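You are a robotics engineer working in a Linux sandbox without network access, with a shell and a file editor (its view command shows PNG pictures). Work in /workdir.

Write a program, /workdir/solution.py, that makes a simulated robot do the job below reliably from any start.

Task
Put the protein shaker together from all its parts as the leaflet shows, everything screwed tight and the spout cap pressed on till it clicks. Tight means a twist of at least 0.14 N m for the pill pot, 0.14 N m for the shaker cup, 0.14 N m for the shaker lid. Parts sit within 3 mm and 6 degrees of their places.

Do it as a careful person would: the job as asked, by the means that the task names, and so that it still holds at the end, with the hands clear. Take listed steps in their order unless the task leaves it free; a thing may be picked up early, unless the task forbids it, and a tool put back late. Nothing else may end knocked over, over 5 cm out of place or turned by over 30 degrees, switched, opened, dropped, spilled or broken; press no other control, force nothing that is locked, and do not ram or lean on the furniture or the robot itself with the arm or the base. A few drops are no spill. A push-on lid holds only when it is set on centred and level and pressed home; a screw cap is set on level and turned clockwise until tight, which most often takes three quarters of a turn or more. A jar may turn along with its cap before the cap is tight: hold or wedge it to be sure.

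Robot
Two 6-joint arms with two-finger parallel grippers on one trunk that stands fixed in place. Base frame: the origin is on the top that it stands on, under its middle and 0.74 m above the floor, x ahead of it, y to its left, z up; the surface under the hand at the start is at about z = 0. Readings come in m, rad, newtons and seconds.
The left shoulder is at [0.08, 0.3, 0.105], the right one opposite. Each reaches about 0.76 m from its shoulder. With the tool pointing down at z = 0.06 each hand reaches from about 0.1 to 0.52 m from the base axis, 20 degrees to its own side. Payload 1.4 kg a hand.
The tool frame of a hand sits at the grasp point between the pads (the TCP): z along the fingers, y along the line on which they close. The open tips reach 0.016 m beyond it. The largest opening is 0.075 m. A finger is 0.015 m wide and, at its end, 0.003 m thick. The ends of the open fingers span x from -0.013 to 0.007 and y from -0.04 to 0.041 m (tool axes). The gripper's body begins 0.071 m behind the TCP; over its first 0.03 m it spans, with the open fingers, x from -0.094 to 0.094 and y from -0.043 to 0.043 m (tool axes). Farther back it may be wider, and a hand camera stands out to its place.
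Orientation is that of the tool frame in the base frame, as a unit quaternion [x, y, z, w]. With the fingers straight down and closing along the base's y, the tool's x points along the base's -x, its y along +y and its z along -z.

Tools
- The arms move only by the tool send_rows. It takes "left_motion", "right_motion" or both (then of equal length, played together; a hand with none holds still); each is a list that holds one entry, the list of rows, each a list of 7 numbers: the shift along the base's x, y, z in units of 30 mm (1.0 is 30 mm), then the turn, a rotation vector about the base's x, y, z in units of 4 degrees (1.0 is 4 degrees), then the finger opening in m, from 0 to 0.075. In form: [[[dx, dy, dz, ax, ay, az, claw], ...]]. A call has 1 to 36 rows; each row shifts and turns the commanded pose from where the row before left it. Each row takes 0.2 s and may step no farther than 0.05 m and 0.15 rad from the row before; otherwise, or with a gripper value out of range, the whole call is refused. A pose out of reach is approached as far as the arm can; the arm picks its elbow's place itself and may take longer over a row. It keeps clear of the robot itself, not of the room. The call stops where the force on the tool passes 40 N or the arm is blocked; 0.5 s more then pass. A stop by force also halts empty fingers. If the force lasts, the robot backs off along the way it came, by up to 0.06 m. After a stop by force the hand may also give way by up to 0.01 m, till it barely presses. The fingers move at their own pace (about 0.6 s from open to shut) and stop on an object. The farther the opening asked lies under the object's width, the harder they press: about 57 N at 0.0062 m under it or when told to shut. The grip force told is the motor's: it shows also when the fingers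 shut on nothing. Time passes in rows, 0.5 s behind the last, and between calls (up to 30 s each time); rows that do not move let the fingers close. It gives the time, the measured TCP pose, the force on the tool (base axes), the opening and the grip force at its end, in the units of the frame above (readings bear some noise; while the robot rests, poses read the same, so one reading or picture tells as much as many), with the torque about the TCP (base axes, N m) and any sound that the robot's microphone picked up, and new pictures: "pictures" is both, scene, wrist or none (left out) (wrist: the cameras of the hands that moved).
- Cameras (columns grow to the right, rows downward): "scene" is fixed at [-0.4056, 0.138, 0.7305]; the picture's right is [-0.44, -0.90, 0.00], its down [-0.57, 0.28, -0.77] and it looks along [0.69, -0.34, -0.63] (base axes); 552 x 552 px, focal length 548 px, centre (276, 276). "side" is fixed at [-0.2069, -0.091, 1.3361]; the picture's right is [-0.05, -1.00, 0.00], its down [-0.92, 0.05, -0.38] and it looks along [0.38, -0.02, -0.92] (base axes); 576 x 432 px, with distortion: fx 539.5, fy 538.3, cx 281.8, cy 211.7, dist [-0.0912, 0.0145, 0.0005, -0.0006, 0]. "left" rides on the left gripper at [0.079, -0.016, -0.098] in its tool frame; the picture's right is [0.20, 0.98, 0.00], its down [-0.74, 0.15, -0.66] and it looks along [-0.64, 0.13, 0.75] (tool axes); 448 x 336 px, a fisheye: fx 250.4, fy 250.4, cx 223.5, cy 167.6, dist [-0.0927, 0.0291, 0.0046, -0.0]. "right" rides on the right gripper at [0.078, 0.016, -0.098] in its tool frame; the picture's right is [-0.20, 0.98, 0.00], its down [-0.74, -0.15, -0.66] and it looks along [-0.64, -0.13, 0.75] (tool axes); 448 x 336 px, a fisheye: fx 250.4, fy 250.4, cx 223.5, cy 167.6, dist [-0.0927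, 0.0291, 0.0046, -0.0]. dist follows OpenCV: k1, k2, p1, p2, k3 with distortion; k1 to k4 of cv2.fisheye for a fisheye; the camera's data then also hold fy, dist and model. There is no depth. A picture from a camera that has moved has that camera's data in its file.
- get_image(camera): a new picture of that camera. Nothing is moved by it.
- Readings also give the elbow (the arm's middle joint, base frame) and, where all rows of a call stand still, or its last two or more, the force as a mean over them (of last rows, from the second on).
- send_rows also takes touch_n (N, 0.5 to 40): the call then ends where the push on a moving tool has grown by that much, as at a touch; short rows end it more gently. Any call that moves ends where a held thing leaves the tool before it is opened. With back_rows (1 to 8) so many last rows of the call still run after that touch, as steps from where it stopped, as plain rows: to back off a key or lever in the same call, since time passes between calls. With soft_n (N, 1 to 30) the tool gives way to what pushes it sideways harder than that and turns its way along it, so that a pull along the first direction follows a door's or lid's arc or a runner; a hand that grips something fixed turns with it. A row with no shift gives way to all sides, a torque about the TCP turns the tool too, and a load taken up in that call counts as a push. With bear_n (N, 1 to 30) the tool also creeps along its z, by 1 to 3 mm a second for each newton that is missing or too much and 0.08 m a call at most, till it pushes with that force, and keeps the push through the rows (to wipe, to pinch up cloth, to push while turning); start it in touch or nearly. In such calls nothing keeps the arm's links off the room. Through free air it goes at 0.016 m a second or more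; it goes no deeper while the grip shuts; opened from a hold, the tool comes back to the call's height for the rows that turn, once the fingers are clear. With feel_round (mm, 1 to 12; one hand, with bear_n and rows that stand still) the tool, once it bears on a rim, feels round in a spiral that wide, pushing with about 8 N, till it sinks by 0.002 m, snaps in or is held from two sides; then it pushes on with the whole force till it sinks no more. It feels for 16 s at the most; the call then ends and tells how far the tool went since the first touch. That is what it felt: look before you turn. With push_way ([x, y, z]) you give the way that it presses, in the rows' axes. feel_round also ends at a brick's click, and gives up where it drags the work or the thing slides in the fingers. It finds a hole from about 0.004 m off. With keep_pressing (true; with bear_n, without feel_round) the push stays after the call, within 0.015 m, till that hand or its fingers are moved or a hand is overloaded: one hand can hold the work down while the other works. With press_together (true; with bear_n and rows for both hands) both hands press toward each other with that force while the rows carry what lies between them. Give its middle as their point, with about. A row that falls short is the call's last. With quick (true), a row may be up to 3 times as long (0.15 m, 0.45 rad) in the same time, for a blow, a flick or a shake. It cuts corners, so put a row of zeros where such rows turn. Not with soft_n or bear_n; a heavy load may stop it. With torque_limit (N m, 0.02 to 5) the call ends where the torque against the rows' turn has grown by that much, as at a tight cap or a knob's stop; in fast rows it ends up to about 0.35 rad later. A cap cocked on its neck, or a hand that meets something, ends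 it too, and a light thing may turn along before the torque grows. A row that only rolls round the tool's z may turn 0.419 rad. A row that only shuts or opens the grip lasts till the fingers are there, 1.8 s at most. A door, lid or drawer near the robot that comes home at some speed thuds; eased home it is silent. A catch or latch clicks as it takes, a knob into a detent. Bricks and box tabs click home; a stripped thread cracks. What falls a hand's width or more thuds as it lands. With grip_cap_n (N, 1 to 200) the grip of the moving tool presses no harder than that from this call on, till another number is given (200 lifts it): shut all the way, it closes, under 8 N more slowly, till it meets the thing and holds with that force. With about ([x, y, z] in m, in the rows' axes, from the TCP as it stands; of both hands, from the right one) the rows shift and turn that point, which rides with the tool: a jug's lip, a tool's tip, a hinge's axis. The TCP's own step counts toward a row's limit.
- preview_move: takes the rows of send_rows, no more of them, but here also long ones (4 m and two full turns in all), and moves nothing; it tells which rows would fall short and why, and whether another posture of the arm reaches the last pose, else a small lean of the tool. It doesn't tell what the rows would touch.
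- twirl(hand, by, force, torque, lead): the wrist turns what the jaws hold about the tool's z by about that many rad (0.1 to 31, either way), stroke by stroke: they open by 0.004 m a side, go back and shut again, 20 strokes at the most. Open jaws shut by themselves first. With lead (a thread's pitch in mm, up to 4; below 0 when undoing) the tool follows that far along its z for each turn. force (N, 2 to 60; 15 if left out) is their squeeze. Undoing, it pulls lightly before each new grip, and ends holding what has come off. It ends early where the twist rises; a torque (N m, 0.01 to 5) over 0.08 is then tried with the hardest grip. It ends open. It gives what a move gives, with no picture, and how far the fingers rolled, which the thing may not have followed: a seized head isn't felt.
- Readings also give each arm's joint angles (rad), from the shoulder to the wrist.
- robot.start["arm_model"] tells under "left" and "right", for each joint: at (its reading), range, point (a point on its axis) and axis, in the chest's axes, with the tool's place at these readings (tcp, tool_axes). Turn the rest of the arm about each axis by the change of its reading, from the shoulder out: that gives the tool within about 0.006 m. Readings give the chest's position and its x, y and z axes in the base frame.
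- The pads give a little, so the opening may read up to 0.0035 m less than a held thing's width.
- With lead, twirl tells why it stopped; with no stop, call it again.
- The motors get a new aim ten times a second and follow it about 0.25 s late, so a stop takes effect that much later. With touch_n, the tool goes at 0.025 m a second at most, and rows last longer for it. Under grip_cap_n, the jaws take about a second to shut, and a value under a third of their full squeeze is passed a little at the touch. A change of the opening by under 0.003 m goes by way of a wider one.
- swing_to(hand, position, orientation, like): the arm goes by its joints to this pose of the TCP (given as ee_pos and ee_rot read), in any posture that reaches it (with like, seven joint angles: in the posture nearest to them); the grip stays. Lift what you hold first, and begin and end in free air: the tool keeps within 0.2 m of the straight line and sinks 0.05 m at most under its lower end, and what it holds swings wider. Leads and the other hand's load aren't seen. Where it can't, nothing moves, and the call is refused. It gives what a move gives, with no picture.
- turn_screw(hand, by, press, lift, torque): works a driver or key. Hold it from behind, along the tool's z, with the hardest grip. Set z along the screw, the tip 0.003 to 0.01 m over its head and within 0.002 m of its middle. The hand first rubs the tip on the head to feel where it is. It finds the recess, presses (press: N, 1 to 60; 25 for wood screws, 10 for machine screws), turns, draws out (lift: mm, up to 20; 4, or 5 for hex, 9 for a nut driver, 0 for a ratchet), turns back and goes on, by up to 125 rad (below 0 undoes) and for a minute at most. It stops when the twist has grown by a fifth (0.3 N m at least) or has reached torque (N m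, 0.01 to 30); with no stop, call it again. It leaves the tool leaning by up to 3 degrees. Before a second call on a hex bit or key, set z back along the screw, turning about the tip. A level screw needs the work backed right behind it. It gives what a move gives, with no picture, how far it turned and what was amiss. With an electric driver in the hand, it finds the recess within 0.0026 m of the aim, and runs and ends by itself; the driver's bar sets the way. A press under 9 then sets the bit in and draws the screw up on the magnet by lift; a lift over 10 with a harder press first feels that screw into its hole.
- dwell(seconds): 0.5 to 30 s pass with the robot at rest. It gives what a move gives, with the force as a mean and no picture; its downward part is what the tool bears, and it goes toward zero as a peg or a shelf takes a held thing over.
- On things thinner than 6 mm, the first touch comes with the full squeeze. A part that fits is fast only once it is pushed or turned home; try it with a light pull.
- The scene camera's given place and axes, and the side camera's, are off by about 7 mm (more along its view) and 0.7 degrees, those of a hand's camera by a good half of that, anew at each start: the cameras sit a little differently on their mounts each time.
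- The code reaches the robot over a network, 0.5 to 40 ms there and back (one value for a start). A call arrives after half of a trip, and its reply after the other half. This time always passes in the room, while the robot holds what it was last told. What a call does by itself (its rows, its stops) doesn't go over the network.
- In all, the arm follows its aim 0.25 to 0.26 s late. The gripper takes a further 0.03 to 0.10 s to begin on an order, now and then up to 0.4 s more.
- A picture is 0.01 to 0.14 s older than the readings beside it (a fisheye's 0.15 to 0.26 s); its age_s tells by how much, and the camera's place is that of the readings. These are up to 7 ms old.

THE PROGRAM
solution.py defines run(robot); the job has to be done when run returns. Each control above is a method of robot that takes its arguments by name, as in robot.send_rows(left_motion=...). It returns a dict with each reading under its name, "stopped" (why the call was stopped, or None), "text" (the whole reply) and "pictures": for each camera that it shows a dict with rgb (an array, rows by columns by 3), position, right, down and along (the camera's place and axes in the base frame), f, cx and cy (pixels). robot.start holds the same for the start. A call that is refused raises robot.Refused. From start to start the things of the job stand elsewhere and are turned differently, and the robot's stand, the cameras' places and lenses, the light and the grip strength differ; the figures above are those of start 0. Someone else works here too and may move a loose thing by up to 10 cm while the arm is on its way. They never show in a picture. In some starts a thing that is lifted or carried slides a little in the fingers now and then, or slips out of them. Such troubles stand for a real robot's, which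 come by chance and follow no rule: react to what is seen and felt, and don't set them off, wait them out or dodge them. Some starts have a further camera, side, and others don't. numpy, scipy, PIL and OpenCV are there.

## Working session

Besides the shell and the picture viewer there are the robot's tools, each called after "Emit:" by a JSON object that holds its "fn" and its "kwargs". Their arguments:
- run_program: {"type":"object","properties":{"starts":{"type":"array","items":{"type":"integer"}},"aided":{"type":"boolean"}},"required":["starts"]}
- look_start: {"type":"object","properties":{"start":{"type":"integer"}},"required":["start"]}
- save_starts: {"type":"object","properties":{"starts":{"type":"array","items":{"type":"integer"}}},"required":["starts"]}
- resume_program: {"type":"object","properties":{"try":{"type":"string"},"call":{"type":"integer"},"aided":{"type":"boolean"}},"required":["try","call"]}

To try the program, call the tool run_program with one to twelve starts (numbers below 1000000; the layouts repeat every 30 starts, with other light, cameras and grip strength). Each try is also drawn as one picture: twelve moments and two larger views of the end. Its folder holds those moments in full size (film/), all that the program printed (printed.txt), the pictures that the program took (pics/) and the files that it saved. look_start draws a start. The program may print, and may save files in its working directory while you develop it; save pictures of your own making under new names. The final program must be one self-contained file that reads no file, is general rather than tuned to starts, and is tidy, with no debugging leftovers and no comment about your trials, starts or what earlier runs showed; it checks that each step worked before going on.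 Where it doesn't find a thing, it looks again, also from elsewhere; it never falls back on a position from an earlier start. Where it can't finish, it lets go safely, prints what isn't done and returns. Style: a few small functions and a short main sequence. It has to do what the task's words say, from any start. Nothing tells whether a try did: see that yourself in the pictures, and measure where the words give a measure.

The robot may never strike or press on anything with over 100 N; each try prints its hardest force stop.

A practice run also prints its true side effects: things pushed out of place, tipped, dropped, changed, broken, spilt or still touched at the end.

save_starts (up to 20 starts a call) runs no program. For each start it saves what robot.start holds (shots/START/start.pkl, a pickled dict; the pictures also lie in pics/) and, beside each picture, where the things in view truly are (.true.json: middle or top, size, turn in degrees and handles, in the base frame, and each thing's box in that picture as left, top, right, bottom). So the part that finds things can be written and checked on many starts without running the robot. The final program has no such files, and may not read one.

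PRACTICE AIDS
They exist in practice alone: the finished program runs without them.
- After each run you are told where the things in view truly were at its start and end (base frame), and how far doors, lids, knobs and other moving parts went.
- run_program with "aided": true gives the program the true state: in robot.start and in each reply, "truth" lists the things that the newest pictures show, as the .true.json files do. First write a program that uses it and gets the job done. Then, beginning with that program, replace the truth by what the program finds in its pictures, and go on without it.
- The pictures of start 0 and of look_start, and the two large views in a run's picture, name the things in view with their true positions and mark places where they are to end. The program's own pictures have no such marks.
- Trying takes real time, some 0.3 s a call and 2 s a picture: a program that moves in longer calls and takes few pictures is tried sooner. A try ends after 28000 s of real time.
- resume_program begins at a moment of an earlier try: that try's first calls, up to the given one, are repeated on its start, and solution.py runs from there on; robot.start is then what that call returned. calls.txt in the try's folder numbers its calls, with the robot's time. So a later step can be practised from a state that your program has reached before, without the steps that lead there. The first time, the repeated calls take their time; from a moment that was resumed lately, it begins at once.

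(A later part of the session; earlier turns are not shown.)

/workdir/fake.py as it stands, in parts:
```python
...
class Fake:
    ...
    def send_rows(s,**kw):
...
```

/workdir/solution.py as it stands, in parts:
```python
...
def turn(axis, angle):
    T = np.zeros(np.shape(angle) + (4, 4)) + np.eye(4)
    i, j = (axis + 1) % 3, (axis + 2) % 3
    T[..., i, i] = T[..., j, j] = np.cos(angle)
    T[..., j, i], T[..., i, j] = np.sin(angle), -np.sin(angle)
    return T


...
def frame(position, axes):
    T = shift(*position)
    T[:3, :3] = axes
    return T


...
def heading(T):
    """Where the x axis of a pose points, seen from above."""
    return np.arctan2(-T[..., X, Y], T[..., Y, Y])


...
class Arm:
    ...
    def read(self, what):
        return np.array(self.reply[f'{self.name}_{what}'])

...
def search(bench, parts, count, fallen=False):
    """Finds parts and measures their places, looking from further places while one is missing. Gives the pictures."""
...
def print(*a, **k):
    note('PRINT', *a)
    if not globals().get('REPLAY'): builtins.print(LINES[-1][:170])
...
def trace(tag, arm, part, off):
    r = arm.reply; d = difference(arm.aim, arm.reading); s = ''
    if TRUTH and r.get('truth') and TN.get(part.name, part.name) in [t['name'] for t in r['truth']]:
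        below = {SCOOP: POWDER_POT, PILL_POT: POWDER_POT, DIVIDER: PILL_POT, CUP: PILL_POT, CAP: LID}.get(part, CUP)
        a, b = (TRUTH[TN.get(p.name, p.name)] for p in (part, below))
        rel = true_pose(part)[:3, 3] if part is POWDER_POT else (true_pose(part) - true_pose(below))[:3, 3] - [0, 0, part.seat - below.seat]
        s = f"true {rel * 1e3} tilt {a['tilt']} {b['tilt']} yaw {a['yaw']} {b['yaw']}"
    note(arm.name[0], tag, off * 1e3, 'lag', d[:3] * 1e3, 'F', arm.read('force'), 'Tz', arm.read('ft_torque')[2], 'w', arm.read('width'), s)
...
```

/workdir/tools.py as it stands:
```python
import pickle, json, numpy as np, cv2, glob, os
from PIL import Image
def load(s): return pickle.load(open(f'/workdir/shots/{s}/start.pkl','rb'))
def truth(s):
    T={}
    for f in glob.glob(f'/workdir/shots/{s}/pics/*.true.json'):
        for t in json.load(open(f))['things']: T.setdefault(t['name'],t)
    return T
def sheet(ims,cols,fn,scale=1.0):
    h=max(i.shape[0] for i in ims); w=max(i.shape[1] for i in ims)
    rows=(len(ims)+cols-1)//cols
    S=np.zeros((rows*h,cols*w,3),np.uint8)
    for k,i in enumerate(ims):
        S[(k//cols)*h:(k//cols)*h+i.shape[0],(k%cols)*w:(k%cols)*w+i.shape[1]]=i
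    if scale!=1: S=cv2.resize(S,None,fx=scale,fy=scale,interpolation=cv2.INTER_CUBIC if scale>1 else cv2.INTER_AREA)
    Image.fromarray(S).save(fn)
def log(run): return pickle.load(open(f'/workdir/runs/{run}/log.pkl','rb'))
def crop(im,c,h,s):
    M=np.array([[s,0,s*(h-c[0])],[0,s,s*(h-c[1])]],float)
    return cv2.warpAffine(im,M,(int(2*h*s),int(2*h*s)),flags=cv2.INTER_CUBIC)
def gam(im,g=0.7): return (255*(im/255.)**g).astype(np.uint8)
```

```bash
cd /workdir && cat > t.py <<'E'
from tools import *
import re
REPLAY=True; exec(open('solution.py').read()); print=builtins.print
for R in ['030_start%d'%s for s in (1,2,5,6,7,8)]+['029_start33','029_start30','029_start94']:
    L=log(R); tr=open(f'runs/{R}/trace.txt').read(); k=int(re.search(r'#(\d+) (\w) lowered \[0. 0. 1.\]',tr)[1]); h={'l':'left','r':'right'}[re.search(r'#(\d+) (\w) lowered \[0. 0. 1.\]',tr)[2]]
    out=[]; ref=None
    last=max(i for i in range(k) if L[i][2].get('pictures'))
    for i in (last,k,k+1,k+2,k+4):
        r=L[i][2]; T={t['name']:t for t in r.get('truth') or []}; H=frame(r[h+'_ee_pos'],Rotation.from_quat(r[h+'_ee_rot']).as_matrix())
        if ref is None: ref=H; Rz=turn(Z,-heading(H)+np.pi)[:3,:3]; p0=np.array(T['powder pot']['centre']); tilt=np.degrees(np.arcsin((turn(Z,-heading(H))@H)[X,Z]))
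        f=lambda v:'%.1f,%.1f'%tuple((Rz@np.array(v)*1e3)[:2])
        s=f"h {f((H-ref)[:3,3])} w{r[h+'_width']*1e3:.1f}"
        if 'powder scoop' in T and 'powder pot' in T: s+=f" pot {f(T['powder pot']['centre']-p0)} {T['powder pot']['yaw']:.0f} sc {f(T['powder scoop']['centre']-p0)} {T['powder scoop']['yaw']:.0f}"
        out.append(s)
    print(R,'tilt %.0f'%tilt); print('   '+'\n   '.join(out[1:4]))
E
python3 t.py
```

```text
030_start1 tilt -13
   h 0.5,-0.2 w10.6 pot 0.0,0.0 -59 sc 0.5,-0.9 151
   h 1.0,0.6 w15.8 pot 0.0,0.0 -59 sc 0.0,0.0 150
   h 0.3,0.1 w15.8 pot 0.0,0.0 -59 sc 0.0,0.0 150
030_start2 tilt 10
   h 0.6,-1.5 w10.8 pot 0.5,0.8 165 sc -0.3,1.4 -149
   h 0.4,-0.9 w15.6 pot 0.5,0.8 167 sc -0.3,1.4 -148
   h 3.6,-0.4 w15.6 pot 0.5,0.8 167 sc -0.3,1.4 -148
030_start5 tilt -1
   h -0.5,-0.7 w10.8 pot -0.7,-0.7 138 sc 0.1,-1.4 -134
   h 0.3,-1.2 w15.9 pot 0.0,0.0 138 sc 0.7,-0.7 -134
   h -1.7,-0.1 w15.9 pot 0.0,0.0 138 sc 0.7,-0.7 -134
030_start6 tilt -8
   h -0.6,1.3 w10.5 pot 0.0,0.0 90 sc -0.8,1.2 -76
   h -0.1,0.1 w15.6 pot 1.7,-1.4 92 sc 0.2,1.0 -74
   h 0.8,0.3 w15.6 pot 1.7,-1.4 92 sc 0.2,1.0 -74
030_start7 tilt -12
   h -0.7,-0.2 w10.6 pot 0.9,0.5 11 sc 0.0,0.0 -27
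   h -0.8,-0.2 w15.7 pot 6.2,1.2 4 sc 4.0,1.1 -30
   h -0.1,-0.2 w15.7 pot 6.2,1.2 4 sc 4.0,1.1 -30
030_start8 tilt -0
   h 0.1,-1.0 w10.6 pot 0.0,0.0 -180 sc 0.0,0.0 -121
   h 1.9,-1.4 w15.7 pot 5.0,-0.3 170 sc 2.2,0.3 -128
   h 3.6,-0.3 w15.7 pot 5.0,-0.3 170 sc 2.2,0.3 -128
029_start33 tilt -14
   h -1.3,-0.6 w10.8 pot 0.0,0.0 34 sc -0.6,-0.8 46
   h -1.4,-0.6 w15.8 pot 3.6,-0.4 34 sc 2.9,-1.2 46
   h 1.2,-1.0 w15.8 pot 3.6,-0.4 34 sc 2.9,-1.2 46
029_start30 tilt 7
   h -0.1,-0.2 w10.7 pot 0.0,0.0 -83 sc 0.0,0.0 135
   h 0.1,0.4 w15.6 pot 0.0,0.0 -83 sc 0.0,0.0 135
   h -1.1,-0.0 w15.6 pot 0.0,0.0 -83 sc 0.0,0.0 135
029_start94 tilt -13
   h -0.4,-0.7 w10.6 pot 0.0,0.0 148 sc 1.6,-1.6 17
   h -0.2,-1.0 w15.7 pot 8.2,-3.9 157 sc 7.9,-4.8 22
   h 1.0,2.0 w15.7 pot 8.2,-3.9 157 sc 7.9,-4.8 22
```

```bash
cd /workdir && sed -n '116,121p' runs/030_start7/calls.txt | cut -c1-160; python3 - <<'E'
from tools import *
L=log('030_start7')
for k in (117,118,119): print(k,L[k][2]['time'],L[k][1])
E
cp solution.py old/solution_030.py; cat > solution.py <<'E'
def run(robot):
    def show(tag, r):
        T = {t['name']: t for t in r.get('truth') or []}
        print(tag, r['time'], r['right_width'], r['right_grasp_force'], [(T[n]['centre'][:2], T[n]['yaw']) for n in ('powder pot', 'powder scoop') if n in T])
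    def grip(w, cap, n=1): show(f'{w} {cap}', robot.send_rows(right_motion=[[[0, 0, 0, 0, 0, 0, w]] * n], grip_cap_n=cap))
    show('start', robot.start)
    grip(0, 3)
    grip(0.0156, 3)
    grip(0.0156, 3)
E
```

```text
116 338.2 s send_rows
117 338.9 s send_rows
118 339.6 s send_rows
119 340.6 s send_rows
120 342.3 s send_rows
121 343.0 s send_rows
117 338.9 {'right_motion': [[[-0.010116841320941447, -0.01695776177625674, 0.0, 0.0, 0.0, 0.0, 0.0]]]}
118 339.6 {'right_motion': [[[-0.012967874102596626, -0.020937422830348783, 0.0, 0.0, 0.0, 0.0, 0.0]]]}
119 340.6 {'right_motion': [[[0.0, 0.0, 0.0, 0.0, 0.0, 0.0, 0.0156]]], 'grip_cap_n': 200}
```

Emit:
{"fn": "resume_program", "kwargs": {"try": "030_start7", "call": 118, "aided": true}}

```text
start 7: the program ran to its end; ended at 343 s after 3 calls; force stops 0; side effects: none; picture: runs/031_start7/film.png
truly, at the start (base frame, m): powder pot middle [0.402, -0.165, 0.025], turned 175.0 degrees; powder scoop middle [0.202, -0.233, 0.022], turned 149.0 degrees; pill divider middle [0.154, -0.033, 0.012], turned -47.0 degrees; carry loop middle [0.572, -0.203, 0.004], turned 122.0 degrees; mixing grid middle [0.28, -0.012, 0.01], turned -36.0 degrees; pill pot middle [0.194, 0.044, 0.019], turned 79.0 degrees; shaker cup middle [0.263, -0.113, 0.081], turned 61.0 degrees; shaker lid middle [0.311, -0.272, 0.016], turned 149.0 degrees; spout cap middle [0.135, -0.209, 0.01], turned 97.0 degrees; red day pod middle [0.508, -0.446, 0.014], turned -41.0 degrees; green day pod middle [0.566, -0.388, 0.014], turned -48.0 degrees; leaflet middle [0.464, 0.133, 0.133], turned -47.0 degrees; blue day pod middle [0.624, -0.33, 0.014], turned -39.0 degrees; yellow day pod middle [0.558, -0.496, 0.014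], turned -43.0 degrees; purple day pod middle [0.616, -0.438, 0.014], turned -47.0 degrees; pink day pod middle [0.674, -0.38, 0.014], turned -42.0 degrees
truly, at the end (base frame, m): powder pot middle [0.369, -0.041, 0.025], turned -1.0 degrees; powder scoop middle [0.366, -0.041, 0.026], turned -34.0 degrees; pill divider middle [0.154, -0.033, 0.012], turned -47.0 degrees; carry loop middle [0.572, -0.203, 0.004], turned 122.0 degrees; mixing grid middle [0.28, -0.012, 0.01], turned -36.0 degrees; pill pot middle [0.194, 0.044, 0.019], turned 79.0 degrees; shaker cup middle [0.263, -0.113, 0.081], turned 61.0 degrees; shaker lid middle [0.311, -0.272, 0.016], turned 149.0 degrees; spout cap middle [0.135, -0.209, 0.01], turned 97.0 degrees; leaflet middle [0.464, 0.133, 0.133], turned -47.0 degrees; blue day pod middle [0.624, -0.33, 0.014], turned -39.0 degrees; green day pod middle [0.566, -0.388, 0.014], turned -48.0 degrees; orange day pod middle [0.707, -0.297, 0.014], turned -50.0 degrees; red day pod middle [0.508, -0.446, 0.014], turned -41.0 degrees
start 339.6 0.0106 59.3 [([0.363, -0.039], 11.0), ([0.362, -0.039], -27.0)]
0 3 340.9 0.0115 7.6 [([0.363, -0.039], 11.0), ([0.361, -0.039], -27.0)]
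0.0156 3 342.0 0.0164 0.0 [([0.369, -0.041], -1.0), ([0.366, -0.041], -34.0)]
0.0156 3 342.7 0.0164 0.1 [([0.369, -0.041], -1.0), ([0.366, -0.041], -34.0)]
```

```bash
cd /workdir && cat > solution.py <<'E'
def run(robot):
    def show(tag, r):
        T = {t['name']: t for t in r.get('truth') or []}
        print(tag, r['time'], r['right_width'], r['right_grasp_force'], [(T[n]['centre'][:2], T[n]['yaw']) for n in ('powder pot', 'powder scoop') if n in T])
    def grip(ws, cap=200, **k): show(f'{ws} {cap}', robot.send_rows(right_motion=[[[0, 0, 0, 0, 0, 0, w] for w in ws]], grip_cap_n=cap, **k))
    for w in (0.008, 0.011, 0.012, 0.013, 0.014, 0.016, 0.018, 0.021): grip([w], pictures='wrist')
E
```

```text
(no output)
```

Emit:
{"fn": "resume_program", "kwargs": {"try": "030_start7", "call": 118, "aided": true}}

```text
start 7: the program ran to its end; ended at 349 s after 8 calls; force stops 0; side effects: none; picture: runs/032_start7/film.png
truly, at the start (base frame, m): powder pot middle [0.402, -0.165, 0.025], turned 175.0 degrees; powder scoop middle [0.202, -0.233, 0.022], turned 149.0 degrees; pill divider middle [0.154, -0.033, 0.012], turned -47.0 degrees; carry loop middle [0.572, -0.203, 0.004], turned 122.0 degrees; mixing grid middle [0.28, -0.012, 0.01], turned -36.0 degrees; pill pot middle [0.194, 0.044, 0.019], turned 79.0 degrees; shaker cup middle [0.263, -0.113, 0.081], turned 61.0 degrees; shaker lid middle [0.311, -0.272, 0.016], turned 149.0 degrees; spout cap middle [0.135, -0.209, 0.01], turned 97.0 degrees; red day pod middle [0.508, -0.446, 0.014], turned -41.0 degrees; green day pod middle [0.566, -0.388, 0.014], turned -48.0 degrees; leaflet middle [0.464, 0.133, 0.133], turned -47.0 degrees; blue day pod middle [0.624, -0.33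, 0.014], turned -39.0 degrees; yellow day pod middle [0.558, -0.496, 0.014], turned -43.0 degrees; purple day pod middle [0.616, -0.438, 0.014], turned -47.0 degrees; pink day pod middle [0.674, -0.38, 0.014], turned -42.0 degrees
truly, at the end (base frame, m): powder pot middle [0.367, -0.041, 0.025], turned 4.0 degrees; powder scoop middle [0.366, -0.039, 0.026], turned -31.0 degrees; pill divider middle [0.154, -0.033, 0.012], turned -47.0 degrees; carry loop middle [0.572, -0.203, 0.004], turned 122.0 degrees; mixing grid middle [0.28, -0.012, 0.01], turned -36.0 degrees; pill pot middle [0.194, 0.044, 0.019], turned 79.0 degrees; shaker cup middle [0.263, -0.113, 0.081], turned 61.0 degrees; shaker lid middle [0.311, -0.272, 0.016], turned 149.0 degrees; spout cap middle [0.135, -0.209, 0.01], turned 97.0 degrees; leaflet middle [0.464, 0.133, 0.133], turned -47.0 degrees; blue day pod middle [0.624, -0.33, 0.014], turned -39.0 degrees; green day pod middle [0.566, -0.388, 0.014], turned -48.0 degrees; orange day pod middle [0.707, -0.297, 0.014], turned -50.0 degrees; red day pod middle [0.508, -0.446, 0.014], turned -41.0 degrees
[0.008] 200 340.9 0.011 25.2 [([0.363, -0.039], 11.0), ([0.362, -0.039], -27.0)]
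[0.011] 200 341.8 0.0106 59.0 [([0.367, -0.041], 4.0), ([0.366, -0.04], -30.0)]
[0.012] 200 343.0 0.0122 0.0 [([0.367, -0.041], 4.0), ([0.366, -0.039], -31.0)]
[0.013] 200 343.8 0.0122 0.0 [([0.367, -0.041], 4.0), ([0.366, -0.039], -31.0)]
[0.014] 200 345.0 0.0142 0.1 [([0.367, -0.041], 4.0), ([0.366, -0.039], -31.0)]
[0.016] 200 346.3 0.0164 0.0 [([0.367, -0.041], 4.0), ([0.366, -0.039], -31.0)]
[0.018] 200 347.6 0.0184 0.0 [([0.367, -0.041], 4.0), ([0.366, -0.039], -31.0)]
[0.021] 200 348.8 0.0212 0.1 [([0.367, -0.041], 4.0), ([0.366, -0.039], -31.0)]
```

```bash
cd /workdir && ls && wc -l src/*.py
```

```text
__pycache__
bear.py
bear2.py
bear3.py
build.sh
bundle.py
cal.pkl
cal.py
cal2.py
cases
col.py
dbg.py
det.py
det2.py
dims.py
dry.sh
ed.py
ekf.py
fake.py
fingers.py
hd.py
hyst.py
idev.py
mkviews.py
models.py
off.pkl
old
ontable.py
ov.py
pics
replay.py
room.py
runs
sc.py
seatev.py
seats.py
shots
solution.py
src
start0
state.py
stiff.py
t.py
t2.py
tools.py
tr.sh
v
why.py
whylib.py
   178 src/1_geometry.py
    70 src/2_parts.py
   179 src/3_vision.py
   150 src/4_finding.py
   166 src/5_arm.py
   354 src/6_bench.py
   674 src/7_task.py
    33 src/aided.py
    56 src/dev.py
   245 src/old_task.py
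    11 src/x.py
    12 src/y.py
     7 src/z.py
  2135 total
```

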